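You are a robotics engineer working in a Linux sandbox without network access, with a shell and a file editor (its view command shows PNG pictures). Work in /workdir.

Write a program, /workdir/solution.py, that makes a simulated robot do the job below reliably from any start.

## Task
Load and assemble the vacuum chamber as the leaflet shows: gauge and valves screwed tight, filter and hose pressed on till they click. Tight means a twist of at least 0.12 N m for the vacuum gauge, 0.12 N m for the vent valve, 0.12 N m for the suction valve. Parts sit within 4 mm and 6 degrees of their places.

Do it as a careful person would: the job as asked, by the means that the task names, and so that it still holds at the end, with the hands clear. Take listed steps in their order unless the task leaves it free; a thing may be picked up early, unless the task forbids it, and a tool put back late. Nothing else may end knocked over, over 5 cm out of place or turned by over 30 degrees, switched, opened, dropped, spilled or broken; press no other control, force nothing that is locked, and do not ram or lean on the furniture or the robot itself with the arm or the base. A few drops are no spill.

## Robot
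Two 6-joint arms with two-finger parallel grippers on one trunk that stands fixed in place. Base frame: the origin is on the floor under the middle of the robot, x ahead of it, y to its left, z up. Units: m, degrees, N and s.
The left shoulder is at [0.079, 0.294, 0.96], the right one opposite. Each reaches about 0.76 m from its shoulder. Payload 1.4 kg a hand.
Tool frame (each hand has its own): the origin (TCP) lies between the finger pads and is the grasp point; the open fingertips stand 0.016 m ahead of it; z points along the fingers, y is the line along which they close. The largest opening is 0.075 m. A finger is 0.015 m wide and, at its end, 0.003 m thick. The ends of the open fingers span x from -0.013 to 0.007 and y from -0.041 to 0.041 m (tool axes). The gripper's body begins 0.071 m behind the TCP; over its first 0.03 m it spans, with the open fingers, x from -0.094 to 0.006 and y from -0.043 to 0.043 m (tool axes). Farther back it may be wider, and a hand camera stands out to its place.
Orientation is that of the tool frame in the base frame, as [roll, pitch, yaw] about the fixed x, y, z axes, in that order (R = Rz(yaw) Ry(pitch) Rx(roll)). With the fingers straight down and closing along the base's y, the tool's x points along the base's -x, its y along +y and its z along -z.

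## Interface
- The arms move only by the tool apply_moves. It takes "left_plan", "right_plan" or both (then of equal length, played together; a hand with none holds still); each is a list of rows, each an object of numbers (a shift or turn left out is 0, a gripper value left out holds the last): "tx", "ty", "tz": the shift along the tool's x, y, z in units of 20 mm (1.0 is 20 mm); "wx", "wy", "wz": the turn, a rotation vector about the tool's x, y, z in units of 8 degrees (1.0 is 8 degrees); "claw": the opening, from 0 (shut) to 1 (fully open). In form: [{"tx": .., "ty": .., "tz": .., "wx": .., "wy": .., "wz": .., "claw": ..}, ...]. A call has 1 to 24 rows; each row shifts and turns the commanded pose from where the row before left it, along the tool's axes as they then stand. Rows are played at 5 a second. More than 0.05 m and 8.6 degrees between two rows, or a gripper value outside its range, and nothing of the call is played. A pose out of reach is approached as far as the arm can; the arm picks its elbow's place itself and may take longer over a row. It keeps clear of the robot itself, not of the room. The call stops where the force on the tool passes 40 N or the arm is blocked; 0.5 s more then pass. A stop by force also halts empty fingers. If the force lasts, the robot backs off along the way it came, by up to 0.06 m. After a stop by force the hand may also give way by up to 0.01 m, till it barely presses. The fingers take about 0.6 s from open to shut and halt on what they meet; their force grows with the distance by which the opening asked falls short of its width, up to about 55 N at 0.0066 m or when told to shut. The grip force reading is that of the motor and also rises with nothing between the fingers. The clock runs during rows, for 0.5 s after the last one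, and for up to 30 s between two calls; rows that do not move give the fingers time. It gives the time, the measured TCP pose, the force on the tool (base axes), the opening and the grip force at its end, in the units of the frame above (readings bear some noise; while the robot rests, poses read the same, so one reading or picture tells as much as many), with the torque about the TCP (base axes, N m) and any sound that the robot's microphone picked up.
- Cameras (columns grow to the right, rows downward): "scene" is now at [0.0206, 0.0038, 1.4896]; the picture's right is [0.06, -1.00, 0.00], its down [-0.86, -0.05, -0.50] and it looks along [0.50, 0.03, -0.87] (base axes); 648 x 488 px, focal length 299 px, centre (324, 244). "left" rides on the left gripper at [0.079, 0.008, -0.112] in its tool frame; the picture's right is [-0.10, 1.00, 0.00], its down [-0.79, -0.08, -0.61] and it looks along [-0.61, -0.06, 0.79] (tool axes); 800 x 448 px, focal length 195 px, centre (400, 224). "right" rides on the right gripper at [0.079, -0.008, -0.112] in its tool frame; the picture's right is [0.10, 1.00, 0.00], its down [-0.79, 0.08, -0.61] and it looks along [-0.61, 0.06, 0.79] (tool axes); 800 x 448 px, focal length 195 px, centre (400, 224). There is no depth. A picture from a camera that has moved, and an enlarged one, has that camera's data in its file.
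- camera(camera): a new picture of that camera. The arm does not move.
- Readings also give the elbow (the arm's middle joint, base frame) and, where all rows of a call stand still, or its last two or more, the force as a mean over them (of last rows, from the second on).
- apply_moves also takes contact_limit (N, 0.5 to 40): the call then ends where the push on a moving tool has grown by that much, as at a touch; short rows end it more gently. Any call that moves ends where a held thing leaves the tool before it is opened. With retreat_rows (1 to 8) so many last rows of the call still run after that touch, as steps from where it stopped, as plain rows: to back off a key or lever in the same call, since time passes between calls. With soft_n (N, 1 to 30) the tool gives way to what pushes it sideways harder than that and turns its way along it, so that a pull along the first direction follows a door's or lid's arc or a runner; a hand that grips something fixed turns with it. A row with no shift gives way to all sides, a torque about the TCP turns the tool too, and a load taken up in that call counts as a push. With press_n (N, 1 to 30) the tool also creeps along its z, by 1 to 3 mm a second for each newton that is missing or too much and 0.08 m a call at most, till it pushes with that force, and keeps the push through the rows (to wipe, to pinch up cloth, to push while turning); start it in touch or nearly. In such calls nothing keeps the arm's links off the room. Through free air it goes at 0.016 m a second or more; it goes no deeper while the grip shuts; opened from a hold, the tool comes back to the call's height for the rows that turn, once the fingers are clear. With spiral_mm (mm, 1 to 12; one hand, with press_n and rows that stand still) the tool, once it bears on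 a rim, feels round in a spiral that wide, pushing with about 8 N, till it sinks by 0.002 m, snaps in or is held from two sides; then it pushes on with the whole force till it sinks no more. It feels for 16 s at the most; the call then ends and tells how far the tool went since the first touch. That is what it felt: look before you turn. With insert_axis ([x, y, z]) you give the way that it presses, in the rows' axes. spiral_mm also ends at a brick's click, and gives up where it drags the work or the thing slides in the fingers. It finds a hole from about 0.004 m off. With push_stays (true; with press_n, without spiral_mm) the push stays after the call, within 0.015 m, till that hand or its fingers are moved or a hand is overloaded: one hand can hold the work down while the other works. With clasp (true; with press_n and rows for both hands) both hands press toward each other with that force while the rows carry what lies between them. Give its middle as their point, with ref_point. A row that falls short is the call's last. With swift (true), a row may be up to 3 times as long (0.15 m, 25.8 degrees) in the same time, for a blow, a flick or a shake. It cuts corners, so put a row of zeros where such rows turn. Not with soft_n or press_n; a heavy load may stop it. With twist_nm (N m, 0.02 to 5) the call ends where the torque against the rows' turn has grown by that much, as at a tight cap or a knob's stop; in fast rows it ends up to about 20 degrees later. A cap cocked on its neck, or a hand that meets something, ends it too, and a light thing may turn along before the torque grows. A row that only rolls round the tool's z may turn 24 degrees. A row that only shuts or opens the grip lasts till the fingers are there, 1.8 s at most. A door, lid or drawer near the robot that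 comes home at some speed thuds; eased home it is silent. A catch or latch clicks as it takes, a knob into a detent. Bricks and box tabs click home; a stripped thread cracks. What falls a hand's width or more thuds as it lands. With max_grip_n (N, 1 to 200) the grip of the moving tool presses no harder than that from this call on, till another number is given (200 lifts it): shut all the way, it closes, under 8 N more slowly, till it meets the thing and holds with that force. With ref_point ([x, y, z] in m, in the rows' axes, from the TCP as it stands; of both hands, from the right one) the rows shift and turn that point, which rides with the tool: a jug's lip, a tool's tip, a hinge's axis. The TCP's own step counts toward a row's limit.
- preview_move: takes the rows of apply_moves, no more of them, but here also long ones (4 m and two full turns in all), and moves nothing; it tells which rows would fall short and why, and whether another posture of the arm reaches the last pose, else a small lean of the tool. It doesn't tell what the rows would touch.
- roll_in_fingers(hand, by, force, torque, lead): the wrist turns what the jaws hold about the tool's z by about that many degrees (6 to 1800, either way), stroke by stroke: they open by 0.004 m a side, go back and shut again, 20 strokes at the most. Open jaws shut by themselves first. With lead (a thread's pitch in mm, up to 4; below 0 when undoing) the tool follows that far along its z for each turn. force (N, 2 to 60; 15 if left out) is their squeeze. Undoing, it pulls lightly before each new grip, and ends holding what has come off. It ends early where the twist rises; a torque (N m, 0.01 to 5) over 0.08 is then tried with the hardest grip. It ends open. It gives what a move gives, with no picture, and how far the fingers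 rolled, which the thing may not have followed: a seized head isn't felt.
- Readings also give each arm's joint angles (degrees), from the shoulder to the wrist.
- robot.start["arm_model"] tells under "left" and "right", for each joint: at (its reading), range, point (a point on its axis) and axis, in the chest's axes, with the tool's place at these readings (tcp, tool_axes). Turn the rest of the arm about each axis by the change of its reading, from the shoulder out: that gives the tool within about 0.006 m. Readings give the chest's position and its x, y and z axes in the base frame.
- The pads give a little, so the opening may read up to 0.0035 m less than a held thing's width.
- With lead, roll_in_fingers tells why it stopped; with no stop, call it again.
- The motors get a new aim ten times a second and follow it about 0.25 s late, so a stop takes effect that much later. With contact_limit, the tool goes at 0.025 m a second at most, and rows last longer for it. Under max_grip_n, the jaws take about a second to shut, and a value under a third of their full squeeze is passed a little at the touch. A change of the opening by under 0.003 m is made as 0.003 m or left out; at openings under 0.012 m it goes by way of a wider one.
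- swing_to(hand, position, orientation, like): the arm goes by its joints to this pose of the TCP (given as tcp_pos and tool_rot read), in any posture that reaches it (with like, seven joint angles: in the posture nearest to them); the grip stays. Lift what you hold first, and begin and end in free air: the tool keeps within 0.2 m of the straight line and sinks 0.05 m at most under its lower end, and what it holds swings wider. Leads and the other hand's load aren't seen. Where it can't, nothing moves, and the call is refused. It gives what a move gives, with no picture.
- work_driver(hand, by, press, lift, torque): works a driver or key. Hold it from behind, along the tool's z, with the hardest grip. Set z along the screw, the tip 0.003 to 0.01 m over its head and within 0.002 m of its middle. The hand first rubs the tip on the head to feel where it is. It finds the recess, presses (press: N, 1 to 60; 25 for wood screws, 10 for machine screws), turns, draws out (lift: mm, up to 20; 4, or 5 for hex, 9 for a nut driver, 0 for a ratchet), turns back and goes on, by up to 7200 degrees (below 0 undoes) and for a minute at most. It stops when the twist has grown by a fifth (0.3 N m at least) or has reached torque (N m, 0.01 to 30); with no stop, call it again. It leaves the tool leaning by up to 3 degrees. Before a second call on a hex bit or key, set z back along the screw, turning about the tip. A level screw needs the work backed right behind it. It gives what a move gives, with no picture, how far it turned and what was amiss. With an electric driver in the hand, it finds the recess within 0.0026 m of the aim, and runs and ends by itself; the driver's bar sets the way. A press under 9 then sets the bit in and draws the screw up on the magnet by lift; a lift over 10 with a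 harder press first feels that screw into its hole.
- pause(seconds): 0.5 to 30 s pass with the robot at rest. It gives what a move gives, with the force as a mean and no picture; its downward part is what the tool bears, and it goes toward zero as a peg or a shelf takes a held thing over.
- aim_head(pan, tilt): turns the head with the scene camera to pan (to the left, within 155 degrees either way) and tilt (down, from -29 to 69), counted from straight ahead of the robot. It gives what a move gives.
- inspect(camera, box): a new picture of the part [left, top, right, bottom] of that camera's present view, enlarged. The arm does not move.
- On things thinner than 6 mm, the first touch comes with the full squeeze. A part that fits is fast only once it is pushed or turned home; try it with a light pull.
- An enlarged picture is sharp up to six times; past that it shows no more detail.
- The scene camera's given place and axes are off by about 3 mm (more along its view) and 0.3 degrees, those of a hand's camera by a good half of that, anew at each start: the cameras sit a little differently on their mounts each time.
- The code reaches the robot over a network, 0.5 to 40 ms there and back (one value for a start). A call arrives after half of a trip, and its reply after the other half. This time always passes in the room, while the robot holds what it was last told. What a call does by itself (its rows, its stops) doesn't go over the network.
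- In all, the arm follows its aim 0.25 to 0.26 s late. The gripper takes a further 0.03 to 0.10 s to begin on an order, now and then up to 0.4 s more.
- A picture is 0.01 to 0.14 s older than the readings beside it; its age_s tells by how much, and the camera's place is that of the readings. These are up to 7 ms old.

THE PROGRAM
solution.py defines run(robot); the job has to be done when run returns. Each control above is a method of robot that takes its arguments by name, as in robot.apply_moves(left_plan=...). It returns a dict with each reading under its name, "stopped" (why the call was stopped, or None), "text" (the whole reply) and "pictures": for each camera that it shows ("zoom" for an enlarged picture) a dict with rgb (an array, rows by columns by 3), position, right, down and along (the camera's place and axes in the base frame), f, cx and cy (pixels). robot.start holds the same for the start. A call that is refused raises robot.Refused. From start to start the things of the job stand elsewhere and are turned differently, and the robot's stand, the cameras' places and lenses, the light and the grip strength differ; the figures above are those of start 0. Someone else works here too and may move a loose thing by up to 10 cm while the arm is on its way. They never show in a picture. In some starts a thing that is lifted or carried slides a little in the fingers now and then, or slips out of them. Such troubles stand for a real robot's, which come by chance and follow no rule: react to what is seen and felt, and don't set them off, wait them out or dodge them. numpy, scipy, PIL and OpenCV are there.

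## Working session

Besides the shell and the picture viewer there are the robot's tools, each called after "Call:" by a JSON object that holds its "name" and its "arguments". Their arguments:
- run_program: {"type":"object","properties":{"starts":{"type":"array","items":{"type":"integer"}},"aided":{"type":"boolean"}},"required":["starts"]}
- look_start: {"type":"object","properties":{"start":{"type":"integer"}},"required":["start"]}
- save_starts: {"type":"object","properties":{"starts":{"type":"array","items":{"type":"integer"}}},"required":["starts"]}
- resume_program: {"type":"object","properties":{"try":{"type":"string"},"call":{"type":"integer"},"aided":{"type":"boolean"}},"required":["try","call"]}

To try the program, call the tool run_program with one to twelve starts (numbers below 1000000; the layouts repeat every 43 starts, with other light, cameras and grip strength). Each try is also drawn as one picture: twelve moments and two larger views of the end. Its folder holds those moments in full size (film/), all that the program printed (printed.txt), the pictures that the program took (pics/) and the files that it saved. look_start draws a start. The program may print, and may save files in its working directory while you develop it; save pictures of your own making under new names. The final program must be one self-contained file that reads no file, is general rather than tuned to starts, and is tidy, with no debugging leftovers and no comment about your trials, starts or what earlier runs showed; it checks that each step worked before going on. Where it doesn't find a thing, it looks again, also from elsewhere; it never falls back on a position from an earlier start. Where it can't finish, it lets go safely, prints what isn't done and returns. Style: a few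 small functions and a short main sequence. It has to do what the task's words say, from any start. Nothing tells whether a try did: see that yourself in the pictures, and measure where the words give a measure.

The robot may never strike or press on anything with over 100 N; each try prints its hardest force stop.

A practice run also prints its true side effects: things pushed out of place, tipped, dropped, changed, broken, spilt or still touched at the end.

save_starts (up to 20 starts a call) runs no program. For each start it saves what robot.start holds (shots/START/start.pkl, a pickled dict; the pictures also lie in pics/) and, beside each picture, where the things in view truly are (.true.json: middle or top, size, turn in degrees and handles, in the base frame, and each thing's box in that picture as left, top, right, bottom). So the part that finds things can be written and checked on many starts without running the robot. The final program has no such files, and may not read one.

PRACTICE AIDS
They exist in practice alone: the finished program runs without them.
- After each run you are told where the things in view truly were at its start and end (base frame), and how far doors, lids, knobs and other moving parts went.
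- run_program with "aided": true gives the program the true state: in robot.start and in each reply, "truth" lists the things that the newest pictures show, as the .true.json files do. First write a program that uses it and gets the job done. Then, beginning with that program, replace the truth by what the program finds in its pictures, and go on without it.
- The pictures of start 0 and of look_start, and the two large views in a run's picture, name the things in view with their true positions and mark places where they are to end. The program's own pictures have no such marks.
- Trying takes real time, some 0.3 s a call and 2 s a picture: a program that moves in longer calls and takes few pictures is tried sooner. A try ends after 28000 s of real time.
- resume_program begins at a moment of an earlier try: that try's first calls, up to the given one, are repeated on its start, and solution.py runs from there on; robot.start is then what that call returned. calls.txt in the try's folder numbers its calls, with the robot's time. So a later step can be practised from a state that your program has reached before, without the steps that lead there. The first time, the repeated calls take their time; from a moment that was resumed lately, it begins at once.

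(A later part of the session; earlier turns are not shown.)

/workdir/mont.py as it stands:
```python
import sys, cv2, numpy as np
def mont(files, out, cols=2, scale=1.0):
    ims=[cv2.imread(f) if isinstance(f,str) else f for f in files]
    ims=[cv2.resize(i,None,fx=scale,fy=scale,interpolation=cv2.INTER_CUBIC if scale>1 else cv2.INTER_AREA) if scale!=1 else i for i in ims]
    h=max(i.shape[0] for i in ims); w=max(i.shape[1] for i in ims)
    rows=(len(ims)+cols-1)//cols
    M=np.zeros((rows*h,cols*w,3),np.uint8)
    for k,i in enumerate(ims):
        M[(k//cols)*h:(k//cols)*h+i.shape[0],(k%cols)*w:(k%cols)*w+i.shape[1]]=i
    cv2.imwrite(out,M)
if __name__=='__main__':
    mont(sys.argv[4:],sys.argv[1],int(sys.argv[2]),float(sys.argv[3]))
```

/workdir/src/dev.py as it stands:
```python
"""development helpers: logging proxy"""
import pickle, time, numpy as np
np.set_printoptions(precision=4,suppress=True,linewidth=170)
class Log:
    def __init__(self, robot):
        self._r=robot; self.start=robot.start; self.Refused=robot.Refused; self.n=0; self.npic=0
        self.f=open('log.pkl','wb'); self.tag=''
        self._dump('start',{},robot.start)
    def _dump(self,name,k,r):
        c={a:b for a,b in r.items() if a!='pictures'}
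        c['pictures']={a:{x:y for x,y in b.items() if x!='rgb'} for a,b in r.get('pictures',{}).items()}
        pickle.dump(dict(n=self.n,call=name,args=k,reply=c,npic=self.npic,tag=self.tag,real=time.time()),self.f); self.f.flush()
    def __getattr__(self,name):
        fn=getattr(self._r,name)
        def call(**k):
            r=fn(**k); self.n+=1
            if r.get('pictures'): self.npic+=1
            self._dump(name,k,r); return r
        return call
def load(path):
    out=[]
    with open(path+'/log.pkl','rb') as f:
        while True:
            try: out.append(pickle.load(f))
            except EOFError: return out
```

Call:
{"name": "run_program", "arguments": {"starts": [0,4,23], "aided": true}}

```text
start 0: the program ran to its end; ended at 65 s after 58 calls; force stops 0; side effects: none; picture: runs/006_start0/film.png
truly, at the start (base frame, m): chamber pot middle [0.442, 0.027, 0.782], turned -92.0 degrees; cup carrier middle [0.348, 0.217, 0.774], turned 102.0 degrees; silicone cup middle [0.383, 0.438, 0.769], turned 147.0 degrees; silicone cup middle [0.309, -0.06, 0.769], turned 124.0 degrees; rim gasket middle [0.567, 0.249, 0.747], turned -91.0 degrees; chamber lid middle [0.377, -0.215, 0.76], turned 85.0 degrees; vacuum gauge middle [0.621, 0.072, 0.764], turned -149.0 degrees; vent valve middle [0.636, -0.146, 0.75], turned -26.0 degrees; suction valve middle [0.614, -0.382, 0.756], turned -19.0 degrees; air filter middle [0.519, -0.394, 0.749], turned 116.0 degrees; hose coupler middle [0.433, 0.371, 0.757], turned 164.0 degrees; vacuum hose middle [0.551, 0.272, 0.758]; fittings holder middle [0.564, -0.257, 0.752], turned -92.0 degrees
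truly, at the end (base frame, m): chamber pot middle [0.442, 0.027, 0.782], turned -92.0 degrees; cup carrier middle [0.348, 0.217, 0.774], turned 102.0 degrees; silicone cup middle [0.383, 0.438, 0.769], turned 147.0 degrees; silicone cup middle [0.309, -0.06, 0.769], turned 124.0 degrees; rim gasket middle [0.567, 0.249, 0.747], turned -91.0 degrees; chamber lid middle [0.377, -0.215, 0.76], turned 85.0 degrees; vacuum gauge middle [0.621, 0.072, 0.764], turned -149.0 degrees; vent valve middle [0.636, -0.146, 0.75], turned -26.0 degrees; suction valve middle [0.614, -0.382, 0.756], turned -19.0 degrees; air filter middle [0.519, -0.394, 0.749], turned 116.0 degrees; hose coupler middle [0.433, 0.371, 0.757], turned 164.0 degrees; glue bottle middle [0.0, -0.92, 0.987], turned -80.0 degrees
[-0.1303 -0.7651  1.0578 -0.6927  0.      0.4697] [-1.5 -1.   0.7] [-0.3 -0.3 -0.8]
right None [16.1566 27.1836 84.4477 68.3687 90.     86.1566] [ 0.1434  0.7164  0.0523 -0.2687 -0.     -0.4566] [-0.8  0.8 -4.9] [3.5 1.5 0.3]
skip None
right None [ 25.4665  11.2589 107.9715  33.2388 102.415   22.4138] [-0.2665  0.8411 -0.2715  0.2612 -0.315   0.0862] [ 0.3 -0.6 -4.2] [3.9 1.9 0.4]
right None [ 23.9323  12.8284 115.9412  -6.4908 110.5674  12.5116] [ 0.2677 -0.5284 -0.5412  0.7908 -0.1674  0.2884] [-0.2  2.8  6.1] [ 0.2 -0.3  1.4]
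right None [  9.8919   6.5994 112.8068  29.8865  48.384  -48.1941] [ 0.3081  0.8006 -0.2068 -0.7865  0.616   0.2941] [ 3.3  1.1 -2.9] [ 2.4 -0.1  0. ]
right None [ 2.5084 37.108  78.0108 79.0362 52.1885 67.6386] [ 0.1916 -0.308   0.2892 -0.1362 -0.1885 -0.4386] [-1.3  1.6  1. ] [-0.9  0.   0. ]
right None [20.3693 37.1678 62.0619 80.7702 90.     20.3693] [-0.1693  0.6322  0.1381 -0.0702 -0.4     0.0307] [-0.2  0.  -4.3] [-0.6 -0.1 -0.9]
left None [-20.3693  37.1678  62.0619  80.7702  90.     -20.3693] [ 0.1693 -0.4678  0.2381 -0.3702  0.4    -0.3307] [ 0.6 -0.8  1.8] [-4.8  2.  -0.6]
skip None
left None [-26.2627  15.94   100.0777  63.9824  90.     -26.2627] [ 0.3627  0.86   -0.3777  0.3176  0.5     0.2627] [ 0.3  0.5 -2.6] [ 3.5 -0.7 -0.1]
left None [-4.2468 30.5829 79.3172 70.0999 90.     -4.2468] [-0.0532 -0.6829  0.6828 -0.3999  0.     -0.2532] [-1.  -0.5  1.6] [-5.4  0.2 -0.8]
skip None
left None [-16.1566  27.1836  84.4477  68.3687  90.     -86.1566] [ 0.2566  0.8164 -0.0477 -0.0687  0.3     0.1566] [ 0.   0.4 -4.5] [ 5.3 -1.9  0.1]
left None [-27.0303  34.4651  73.2422  72.2927  90.      42.9697] [ 0.3303  0.7349 -0.1422  0.2073  0.1    -0.4697] [-0.2  1.8 -4.3] [ 2.1 -2.   0. ]
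skip None
left None [-25.4665  11.2589 107.9715  33.2388  77.585  -22.4138] [-0.3335  0.7411 -0.3715  0.2612  0.315   0.2138] [-0.9 -2.8 -3.2] [ 4.1 -1.8  0.4]
left None [-23.9323  12.8284 115.9412  -6.4908  69.4326 -12.5116] [-0.2677 -0.6284 -0.6412  0.4908  0.2674 -0.0884] [ 0.8 -3.4  7.6] [-3.3 -0.1  0.9]
left None [ -9.8919   6.5994 112.8068  29.8865 131.616   48.1941] [-0.1081  0.6006 -0.4068 -0.0865 -0.116  -0.2941] [ 1.9 -0.9 -1.7] [ 1.5 -0.9  0.8]
left None [ -2.5084  37.108   78.0108  79.0362 127.8115 -67.6386] [-0.1916 -0.908   0.6892 -0.5362  0.2885  0.3386] [-1.7 -1.9  2.9] [-2.4 -0.9 -0.8]
left None [-20.3693  37.1678  62.0619  80.7702  90.     -20.3693] [ 0.3693  0.8322 -0.1619  0.2298  0.3    -0.1307] [ 0.3  1.4 -4.5] [ 0.6 -1.3  0.6]

start 4: the program ran to its end; ended at 65 s after 58 calls; force stops 0; side effects: none; picture: runs/006_start4/film.png
truly, at the start (base frame, m): chamber pot middle [0.382, 0.069, 0.782], turned -90.0 degrees; cup carrier middle [0.328, 0.263, 0.774], turned -79.0 degrees; silicone cup middle [0.277, 0.427, 0.769], turned -133.0 degrees; silicone cup middle [0.254, 0.037, 0.769], turned 107.0 degrees; rim gasket middle [0.524, 0.311, 0.747], turned -89.0 degrees; chamber lid middle [0.362, -0.164, 0.76], turned -93.0 degrees; vacuum gauge middle [0.56, -0.333, 0.764], turned 44.0 degrees; vent valve middle [0.586, -0.044, 0.75], turned -18.0 degrees; suction valve middle [0.598, -0.14, 0.75], turned 50.0 degrees; air filter middle [0.584, -0.205, 0.749], turned 95.0 degrees; hose coupler middle [0.405, 0.435, 0.763], turned -90.0 degrees; fittings holder middle [0.507, -0.174, 0.752], turned -88.0 degrees; vacuum hose middle [0.649, 0.395, 0.754]
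truly, at the end (base frame, m): chamber pot middle [0.382, 0.069, 0.782], turned -90.0 degrees; cup carrier middle [0.328, 0.263, 0.774], turned -79.0 degrees; silicone cup middle [0.277, 0.427, 0.769], turned -133.0 degrees; silicone cup middle [0.254, 0.037, 0.769], turned 107.0 degrees; rim gasket middle [0.524, 0.311, 0.747], turned -89.0 degrees; chamber lid middle [0.362, -0.164, 0.76], turned -93.0 degrees; vacuum gauge middle [0.56, -0.333, 0.764], turned 44.0 degrees; vent valve middle [0.586, -0.044, 0.75], turned -18.0 degrees; suction valve middle [0.598, -0.14, 0.75], turned 50.0 degrees; air filter middle [0.584, -0.205, 0.749], turned 95.0 degrees; hose coupler middle [0.405, 0.435, 0.763], turned -90.0 degrees; twine middle [0.15, -0.89, 0.935], turned -90.0 degrees; glue bottle middle [-0.05, -0.87, 0.987], turned -80.0 degrees
  -42.9697] [-0.2303 -0.9651  1.1578 -0.5927  0.      0.2697] [-1.1 -2.2  1.2] [-3.6 -1.3 -0.7]
right None [16.1566 27.1836 84.4477 68.3687 90.     86.1566] [ 0.2434  1.3164 -0.8477  0.6313 -0.1    -0.3566] [-0.2  1.7 -4.6] [3.5 1.4 0.8]
skip None
right None [ 25.4665  11.2589 107.9715  33.2388 102.415   22.4138] [-0.4665  0.6411 -0.2715  0.0612 -0.615   0.1862] [ 0.9 -0.6 -3.5] [ 3.2  0.8 -0.3]
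right None [ 23.9323  12.8284 115.9412  -6.4908 110.5674  12.5116] [ 0.0677 -0.2284 -0.7412  0.4908 -0.5674  0.3884] [1.6 3.2 5.4] [-1.8 -0.4  1.3]
right None [  9.8919   6.5994 112.8068  29.8865  48.384  -48.1941] [ 0.2081  0.5006 -0.1068 -0.7865  0.316   0.4941] [ 2.7  1.4 -1.3] [2.6 0.1 1. ]
right None [ 2.5084 37.108  78.0108 79.0362 52.1885 67.6386] [ 0.1916 -0.408   0.1892  0.0638 -0.1885 -0.2386] [-1.8  1.5  2.2] [-2.4  0.2  0. ]
right None [20.3693 37.1678 62.0619 80.7702 90.     20.3693] [-0.3693  1.0322 -0.6619  0.3298 -0.5     0.0307] [ 0.8 -0.4 -4.3] [4.5 1.2 0.7]
left None [-20.3693  37.1678  62.0619  80.7702  90.     -20.3693] [ 0.1693 -0.8678  1.1381 -0.4702  0.1    -0.2307] [-2.   1.6  1.4] [-5.8  2.5 -1.8]
skip None
left None [-26.2627  15.94   100.0777  63.9824  90.     -26.2627] [-0.2373  0.76   -0.6777  0.1176  0.3    -0.2373] [ 0.8 -2.8 -1.4] [ 3.3 -1.1 -0.1]
left None [-4.2468 30.5829 79.3172 70.0999 90.     -4.2468] [ 0.0468 -0.9829  1.3828 -0.7999 -0.1    -0.2532] [-2.5  0.4  0.1] [-4.5  0.2 -1.3]
skip None
left None [-16.1566  27.1836  84.4477  68.3687  90.     -86.1566] [ 0.1566  0.6164  0.0523 -0.2687  0.2     0.1566] [ 0.6  0.6 -4.3] [0.7 1.2 0.5]
left None [-27.0303  34.4651  73.2422  72.2927  90.      42.9697] [ 0.2303  0.7349 -0.2422  0.0073  0.1    -0.2697] [ 0.6  1.1 -4.2] [ 4.5 -1.4  1.2]
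skip None
left None [-25.4665  11.2589 107.9715  33.2388  77.585  -22.4138] [-0.0335  0.5411 -0.0715 -0.1388  0.815   0.5138] [-0.3 -1.9 -2.8] [ 2.3 -2.2 -0.1]
left None [-23.9323  12.8284 115.9412  -6.4908  69.4326 -12.5116] [-0.2677 -0.6284 -0.4412  0.3908  0.3674 -0.5884] [ 0.1 -3.8  6.3] [-1.8  0.9  1.2]
left None [ -9.8919   6.5994 112.8068  29.8865 131.616   48.1941] [-0.2081  0.3006 -0.0068 -0.6865 -0.416  -0.1941] [ 1.9 -0.6 -1.2] [0.6 0.4 0.4]
left None [ -2.5084  37.108   78.0108  79.0362 127.8115 -67.6386] [-0.1916 -0.408   0.3892 -0.4362  0.1885  0.0386] [-0.4 -1.7  1.3] [ 1.3 -0.9  0.5]
left None [-20.3693  37.1678  62.0619  80.7702  90.     -20.3693] [ 0.0693  0.6322  0.1381 -0.0702  0.3    -0.4307] [-0.2 -0.4 -4.9] [ 4.5 -0.9  0.6]

start 23: the program ran to its end; ended at 65 s after 58 calls; force stops 0; side effects: none; picture: runs/006_start23/film.png
truly, at the start (base frame, m): chamber pot middle [0.508, 0.028, 0.782], turned -91.0 degrees; cup carrier middle [0.328, 0.242, 0.774], turned -106.0 degrees; silicone cup middle [0.365, 0.063, 0.769], turned 28.0 degrees; silicone cup middle [0.375, -0.061, 0.769], turned 161.0 degrees; rim gasket middle [0.54, 0.234, 0.747], turned -85.0 degrees; chamber lid middle [0.383, -0.246, 0.76], turned 173.0 degrees; vacuum gauge middle [0.478, -0.116, 0.764], turned 33.0 degrees; vent valve middle [0.551, -0.404, 0.75], turned -7.0 degrees; suction valve middle [0.552, -0.307, 0.75], turned -178.0 degrees; air filter middle [0.469, -0.374, 0.749], turned -69.0 degrees; hose coupler middle [0.402, 0.381, 0.751], turned 154.0 degrees; fittings holder middle [0.607, -0.232, 0.752], turned -89.0 degrees
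truly, at the end (base frame, m): chamber pot middle [0.508, 0.028, 0.782], turned -91.0 degrees; cup carrier middle [0.328, 0.242, 0.774], turned -106.0 degrees; silicone cup middle [0.365, 0.063, 0.769], turned 28.0 degrees; silicone cup middle [0.375, -0.061, 0.769], turned 161.0 degrees; rim gasket middle [0.54, 0.234, 0.747], turned -85.0 degrees; chamber lid middle [0.383, -0.246, 0.76], turned 173.0 degrees; vacuum gauge middle [0.478, -0.116, 0.764], turned 33.0 degrees; vent valve middle [0.551, -0.404, 0.75], turned -7.0 degrees; suction valve middle [0.552, -0.307, 0.75], turned -178.0 degrees; air filter middle [0.469, -0.374, 0.749], turned -69.0 degrees; hose coupler middle [0.402, 0.381, 0.751], turned 154.0 degrees; glue bottle middle [0.0, -0.92, 0.987], turned -80.0 degrees
9697] [-0.2303 -1.0651  1.2578 -0.7927 -0.1     0.4697] [-1.4 -2.2  1.3] [-2.4 -1.6 -0.2]
right None [16.1566 27.1836 84.4477 68.3687 90.     86.1566] [ 0.1434  0.8164 -0.2477  0.2313 -0.     -0.2566] [-0.5  1.  -4.1] [-1.8 -0.7 -0.6]
skip None
right None [ 25.4665  11.2589 107.9715  33.2388 102.415   22.4138] [-0.1665  0.6411  0.0285 -0.1388 -0.315   0.3862] [ 0.2  0.4 -3.9] [-0.1  0.9  0.4]
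right None [ 23.9323  12.8284 115.9412  -6.4908 110.5674  12.5116] [ 0.3677 -0.5284 -0.4412  0.2908 -0.2674  0.1884] [0.2 4.3 6.7] [-1.  -0.3  0.4]
right None [  9.8919   6.5994 112.8068  29.8865  48.384  -48.1941] [ 0.0081  0.5006 -0.1068 -0.4865  0.316   0.0941] [ 2.2 -0.5 -2.2] [1.7 0.6 0.3]
right None [ 2.5084 37.108  78.0108 79.0362 52.1885 67.6386] [ 0.1916 -0.508   0.3892 -0.6362 -0.4885 -0.3386] [0.1 1.8 2.2] [-2.8  0.7 -0.1]
right None [20.3693 37.1678 62.0619 80.7702 90.     20.3693] [-0.2693  0.8322 -0.2619  0.2298 -0.4     0.2307] [ 0.4 -0.5 -4.1] [4.9 1.9 1.2]
left None [-20.3693  37.1678  62.0619  80.7702  90.     -20.3693] [ 0.0693 -0.9678  1.0381 -0.8702  0.3    -0.3307] [-0.1 -0.5  1.7] [-1.4  1.   0.3]
skip None
left None [-26.2627  15.94   100.0777  63.9824  90.     -26.2627] [ 0.0627  0.66   -0.0777 -0.1824  0.4    -0.0373] [ 0.  -1.3 -3.1] [ 4.1 -0.9  1.1]
left None [-4.2468 30.5829 79.3172 70.0999 90.     -4.2468] [-0.1532 -1.1829  1.4828 -0.8999  0.     -0.3532] [-2.6 -1.   0.6] [-5.   0.1 -1.7]
skip None
left None [-16.1566  27.1836  84.4477  68.3687  90.     -86.1566] [ 0.4566  0.8164  0.0523 -0.1687  0.3     0.6566] [ 0.7  2.3 -5.2] [ 5.6 -0.9 -1. ]
left None [-27.0303  34.4651  73.2422  72.2927  90.      42.9697] [ 0.3303  0.8349 -0.3422  0.1073  0.2    -0.0697] [ 1.   1.3 -4.4] [ 2.  -0.4  1.7]
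skip None
left None [-25.4665  11.2589 107.9715  33.2388  77.585  -22.4138] [-0.2335  0.5411  0.2285 -0.2388  0.315   0.6138] [-1.3 -1.7 -4.3] [ 3.8 -2.3  1.2]
left None [-23.9323  12.8284 115.9412  -6.4908  69.4326 -12.5116] [ 0.0323 -0.4284 -0.2412  0.0908  0.7674 -0.2884] [ 0.8 -3.1  5.2] [-0.4 -0.8  1.8]
left None [ -9.8919   6.5994 112.8068  29.8865 131.616   48.1941] [-0.1081  0.5006  0.0932 -0.7865 -0.316  -0.2941] [ 2.2 -0.6 -2.5] [-1.  -0.3 -0.1]
left None [ -2.5084  37.108   78.0108  79.0362 127.8115 -67.6386] [-0.2916 -0.408   0.3892 -0.2362  0.2885  0.4386] [-1.8 -2.1  1.7] [-3.  -0.4 -0.7]
left None [-20.3693  37.1678  62.0619  80.7702  90.     -20.3693] [ 0.0693  0.8322 -0.2619  0.4298  0.2    -0.4307] [-1.1  0.  -4.1] [-2.5  1.5 -1.8]
```

```bash
cd /workdir; ls runs
```

```text
001_start0
003_start6
005_start0
006_start0
006_start23
006_start4
```

```bash
cd /workdir; ls runs/006_start0/pics | grep png | tr '\n' ' '; python3 - <<'EOF'
import sys; sys.path.insert(0,'src')
from dev import *
import cv2
from mont import mont
ims=[]
for s in (0,4,23):
  for e in load(f'runs/006_start{s}'):
    if e['call']=='inspect' and any(k in e['tag'] for k in ('gauge','valve','filter','coupler')):
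        im=cv2.imread(f"runs/006_start{s}/pics/{e['npic']:03d}_zoom.png")
        ims.append(cv2.convertScaleAbs(im[244-80:244+80,324-80:324+80],alpha=1.4))
mont(ims,'v/a.png',5,2.0)
EOF
```

```text
000_left.png 000_right.png 000_scene.png 005_scene.png 006_zoom.png 007_zoom.png 008_zoom.png 009_zoom.png 010_zoom.png 011_zoom.png 012_zoom.png 013_zoom.png 014_zoom.png 015_zoom.png 016_zoom.png 017_zoom.png 019_right.png 021_right.png 024_right.png 026_right.png 029_right.png 031_right.png 033_right.png 036_right.png 038_right.png 041_right.png 045_left.png 047_left.png 049_left.png 051_left.png 054_left.png 056_left.png 058_left.png 061_left.png 063_left.png 066_left.png 
```

View /workdir/v/a.png

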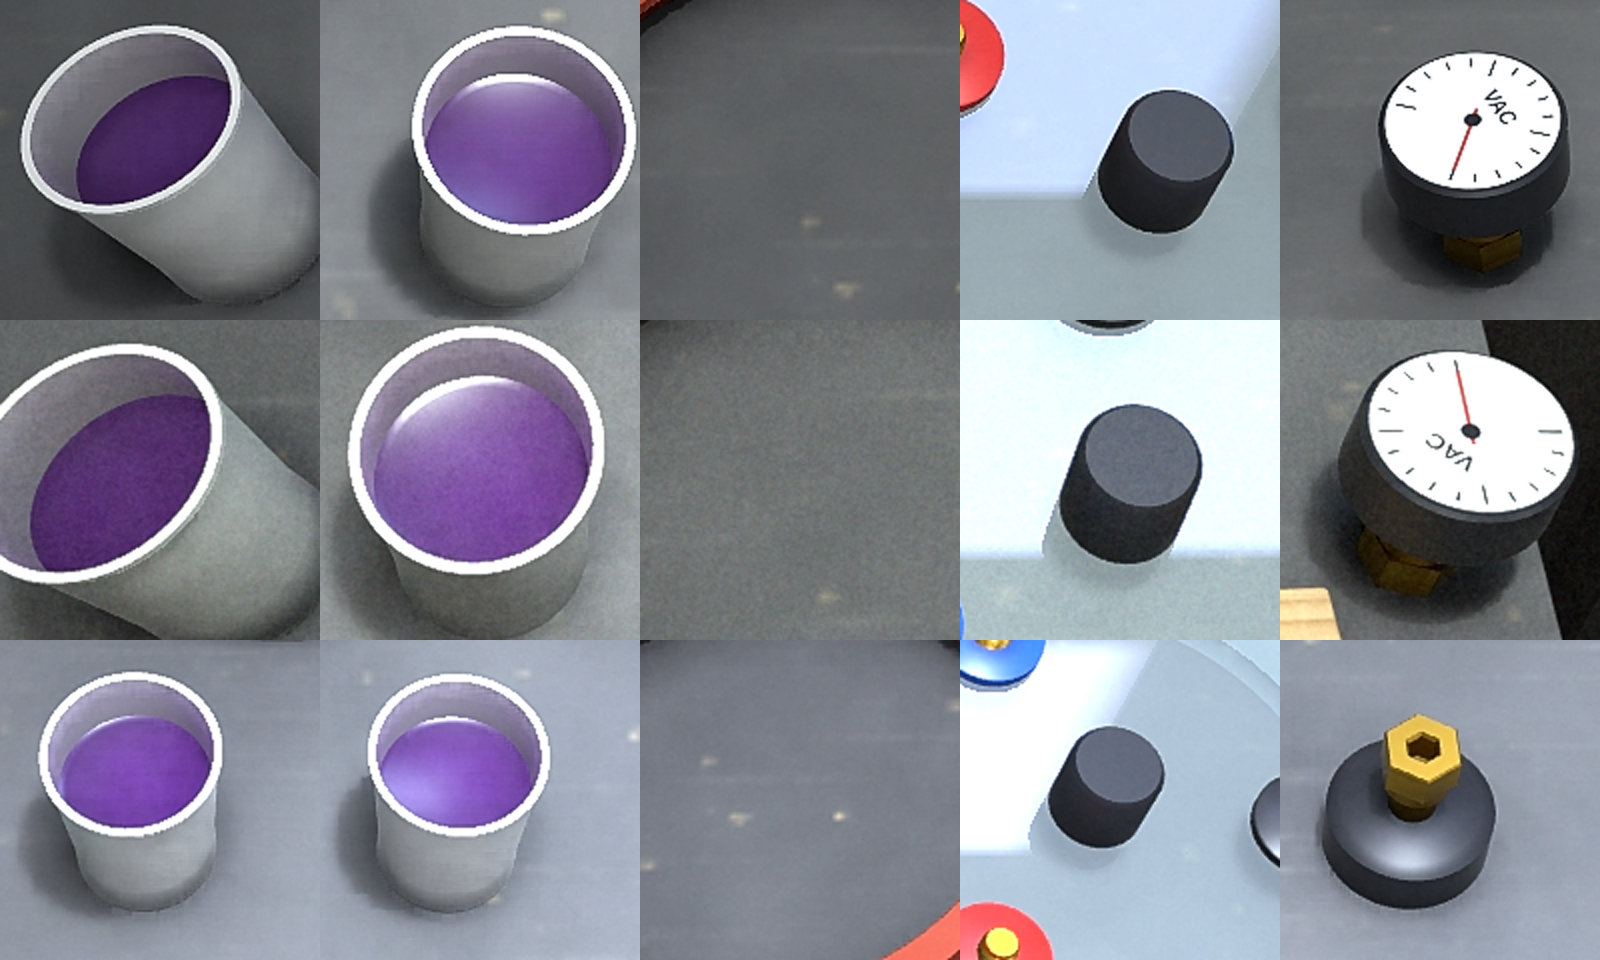

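```bash
cd /workdir; cat >> src/dev.py <<'EOF'
def pics(path):
    import cv2
    out=[]
    for e in load(path):
        for c,p in e['reply']['pictures'].items():
            im=cv2.imread(f"{path}/pics/{e['n']:03d}_{c}.png")
            if im is None: continue
            p=dict(p,rgb=im[:,:,::-1].copy(),n=e['n'],tag=e['tag'],cam=e['args'].get('camera',c),kind=c)
            out.append(p)
    return out
EOF
python3 - <<'EOF'
import sys; sys.path.insert(0,'src')
from dev import *
import cv2
from mont import mont
ims=[]
for s in (0,4,23):
  for p in pics(f'runs/006_start{s}'):
    if p['kind']=='zoom' and any(k in p['tag'] for k in ('valve','filter','coupler')):
        ims.append(cv2.convertScaleAbs(p['rgb'][244-80:244+80,324-80:324+80,::-1],alpha=1.4))
mont(ims,'v/a.png',4,2.2)
mont([p['rgb'][:,:,::-1] for p in pics('runs/006_start0') if p['kind']=='right'][1:7],'v/b.png',2,1)
EOF
```

```text
[ WARN:0@0.047] global loadsave.cpp:275 findDecoder imread_('runs/006_start0/pics/004_scene.png'): can't open/read file: check file path/integrity
[ WARN:0@0.047] global loadsave.cpp:275 findDecoder imread_('runs/006_start0/pics/005_zoom.png'): can't open/read file: check file path/integrity
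[ WARN:0@0.146] global loadsave.cpp:275 findDecoder imread_('runs/006_start0/pics/018_right.png'): can't open/read file: check file path/integrity
[ WARN:0@0.146] global loadsave.cpp:275 findDecoder imread_('runs/006_start0/pics/020_right.png'): can't open/read file: check file path/integrity
[ WARN:0@0.146] global loadsave.cpp:275 findDecoder imread_('runs/006_start0/pics/022_right.png'): can't open/read file: check file path/integrity
[ WARN:0@0.169] global loadsave.cpp:275 findDecoder imread_('runs/006_start0/pics/028_right.png'): can't open/read file: check file path/integrity
[ WARN:0@0.169] global loadsave.cpp:275 findDecoder imread_('runs/006_start0/pics/030_right.png'): can't open/read file: check file path/integrity
[ WARN:0@0.169] global loadsave.cpp:275 findDecoder imread_('runs/006_start0/pics/032_right.png'): can't open/read file: check file path/integrity
[ WARN:0@0.169] global loadsave.cpp:275 findDecoder imread_('runs/006_start0/pics/034_right.png'): can't open/read file: check file path/integrity
[ WARN:0@0.179] global loadsave.cpp:275 findDecoder imread_('runs/006_start0/pics/039_left.png'): can't open/read file: check file path/integrity
[ WARN:0@0.180] global loadsave.cpp:275 findDecoder imread_('runs/006_start0/pics/041_left.png'): can't open/read file: check file path/integrity
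[ WARN:0@0.180] global loadsave.cpp:275 findDecoder imread_('runs/006_start0/pics/043_left.png'): can't open/read file: check file path/integrity
[ WARN:0@0.225] global loadsave.cpp:275 findDecoder imread_('runs/006_start0/pics/053_left.png'): can't open/read file: check file path/integrity
[ WARN:0@0.225] global loadsave.cpp:275 findDecoder imread_('runs/006_start0/pics/055_left.png'): can't open/read file: check file path/integrity
[ WARN:0@0.225] global loadsave.cpp:275 findDecoder imread_('runs/006_start0/pics/057_left.png'): can't open/read file: check file path/integrity
[ WARN:0@0.262] global loadsave.cpp:275 findDecoder imread_('runs/006_start4/pics/004_scene.png'): can't open/read file: check file path/integrity
[ WARN:0@0.262] global loadsave.cpp:275 findDecoder imread_('runs/006_start4/pics/005_zoom.png'): can't open/read file: check file path/integrity
[ WARN:0@0.375] global loadsave.cpp:275 findDecoder imread_('runs/006_start4/pics/018_right.png'): can't open/read file: check file path/integrity
[ WARN:0@0.375] global loadsave.cpp:275 findDecoder imread_('runs/006_start4/pics/020_right.png'): can't open/read file: check file path/integrity
[ WARN:0@0.375] global loadsave.cpp:275 findDecoder imread_('runs/006_start4/pics/022_right.png'): can't open/read file: check file path/integrity
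[ WARN:0@0.398] global loadsave.cpp:275 findDecoder imread_('runs/006_start4/pics/028_right.png'): can't open/read file: check file path/integrity
[ WARN:0@0.398] global loadsave.cpp:275 findDecoder imread_('runs/006_start4/pics/030_right.png'): can't open/read file: check file path/integrity
[ WARN:0@0.398] global loadsave.cpp:275 findDecoder imread_('runs/006_start4/pics/032_right.png'): can't open/read file: check file path/integrity
[ WARN:0@0.398] global loadsave.cpp:275 findDecoder imread_('runs/006_start4/pics/034_right.png'): can't open/read file: check file path/integrity
[ WARN:0@0.410] global loadsave.cpp:275 findDecoder imread_('runs/006_start4/pics/039_left.png'): can't open/read file: check file path/integrity
[ WARN:0@0.410] global loadsave.cpp:275 findDecoder imread_('runs/006_start4/pics/041_left.png'): can't open/read file: check file path/integrity
[ WARN:0@0.410] global loadsave.cpp:275 findDecoder imread_('runs/006_start4/pics/043_left.png'): can't open/read file: check file path/integrity
[ WARN:0@0.455] global loadsave.cpp:275 findDecoder imread_('runs/006_start4/pics/053_left.png'): can't open/read file: check file path/integrity
[ WARN:0@0.455] global loadsave.cpp:275 findDecoder imread_('runs/006_start4/pics/055_left.png'): can't open/read file: check file path/integrity
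[ WARN:0@0.455] global loadsave.cpp:275 findDecoder imread_('runs/006_start4/pics/057_left.png'): can't open/read file: check file path/integrity
[ WARN:0@0.487] global loadsave.cpp:275 findDecoder imread_('runs/006_start23/pics/004_scene.png'): can't open/read file: check file path/integrity
[ WARN:0@0.487] global loadsave.cpp:275 findDecoder imread_('runs/006_start23/pics/005_zoom.png'): can't open/read file: check file path/integrity
[ WARN:0@0.591] global loadsave.cpp:275 findDecoder imread_('runs/006_start23/pics/018_right.png'): can't open/read file: check file path/integrity
[ WARN:0@0.591] global loadsave.cpp:275 findDecoder imread_('runs/006_start23/pics/020_right.png'): can't open/read file: check file path/integrity
[ WARN:0@0.591] global loadsave.cpp:275 findDecoder imread_('runs/006_start23/pics/022_right.png'): can't open/read file: check file path/integrity
[ WARN:0@0.613] global loadsave.cpp:275 findDecoder imread_('runs/006_start23/pics/028_right.png'): can't open/read file: check file path/integrity
[ WARN:0@0.613] global loadsave.cpp:275 findDecoder imread_('runs/006_start23/pics/030_right.png'): can't open/read file: check file path/integrity
[ WARN:0@0.613] global loadsave.cpp:275 findDecoder imread_('runs/006_start23/pics/032_right.png'): can't open/read file: check file path/integrity
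[ WARN:0@0.613] global loadsave.cpp:275 findDecoder imread_('runs/006_start23/pics/034_right.png'): can't open/read file: check file path/integrity
[ WARN:0@0.625] global loadsave.cpp:275 findDecoder imread_('runs/006_start23/pics/039_left.png'): can't open/read file: check file path/integrity
[ WARN:0@0.625] global loadsave.cpp:275 findDecoder imread_('runs/006_start23/pics/041_left.png'): can't open/read file: check file path/integrity
[ WARN:0@0.625] global loadsave.cpp:275 findDecoder imread_('runs/006_start23/pics/043_left.png'): can't open/read file: check file path/integrity
[ WARN:0@0.669] global loadsave.cpp:275 findDecoder imread_('runs/006_start23/pics/053_left.png'): can't open/read file: check file path/integrity
[ WARN:0@0.669] global loadsave.cpp:275 findDecoder imread_('runs/006_start23/pics/055_left.png'): can't open/read file: check file path/integrity
[ WARN:0@0.669] global loadsave.cpp:275 findDecoder imread_('runs/006_start23/pics/057_left.png'): can't open/read file: check file path/integrity
[ WARN:0@0.760] global loadsave.cpp:275 findDecoder imread_('runs/006_start0/pics/004_scene.png'): can't open/read file: check file path/integrity
[ WARN:0@0.760] global loadsave.cpp:275 findDecoder imread_('runs/006_start0/pics/005_zoom.png'): can't open/read file: check file path/integrity
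[ WARN:0@0.855] global loadsave.cpp:275 findDecoder imread_('runs/006_start0/pics/018_right.png'): can't open/read file: check file path/integrity
[ WARN:0@0.855] global loadsave.cpp:275 findDecoder imread_('runs/006_start0/pics/020_right.png'): can't open/read file: check file path/integrity
[ WARN:0@0.855] global loadsave.cpp:275 findDecoder imread_('runs/006_start0/pics/022_right.png'): can't open/read file: check file path/integrity
[ WARN:0@0.876] global loadsave.cpp:275 findDecoder imread_('runs/006_start0/pics/028_right.png'): can't open/read file: check file path/integrity
[ WARN:0@0.876] global loadsave.cpp:275 findDecoder imread_('runs/006_start0/pics/030_right.png'): can't open/read file: check file path/integrity
[ WARN:0@0.876] global loadsave.cpp:275 findDecoder imread_('runs/006_start0/pics/032_right.png'): can't open/read file: check file path/integrity
[ WARN:0@0.876] global loadsave.cpp:275 findDecoder imread_('runs/006_start0/pics/034_right.png'): can't open/read file: check file path/integrity
[ WARN:0@0.888] global loadsave.cpp:275 findDecoder imread_('runs/006_start0/pics/039_left.png'): can't open/read file: check file path/integrity
[ WARN:0@0.888] global loadsave.cpp:275 findDecoder imread_('runs/006_start0/pics/041_left.png'): can't open/read file: check file path/integrity
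[ WARN:0@0.888] global loadsave.cpp:275 findDecoder imread_('runs/006_start0/pics/043_left.png'): can't open/read file: check file path/integrity
[ WARN:0@0.933] global loadsave.cpp:275 findDecoder imread_('runs/006_start0/pics/053_left.png'): can't open/read file: check file path/integrity
[ WARN:0@0.933] global loadsave.cpp:275 findDecoder imread_('runs/006_start0/pics/055_left.png'): can't open/read file: check file path/integrity
[ WARN:0@0.933] global loadsave.cpp:275 findDecoder imread_('runs/006_start0/pics/057_left.png'): can't open/read file: check file path/integrity
```

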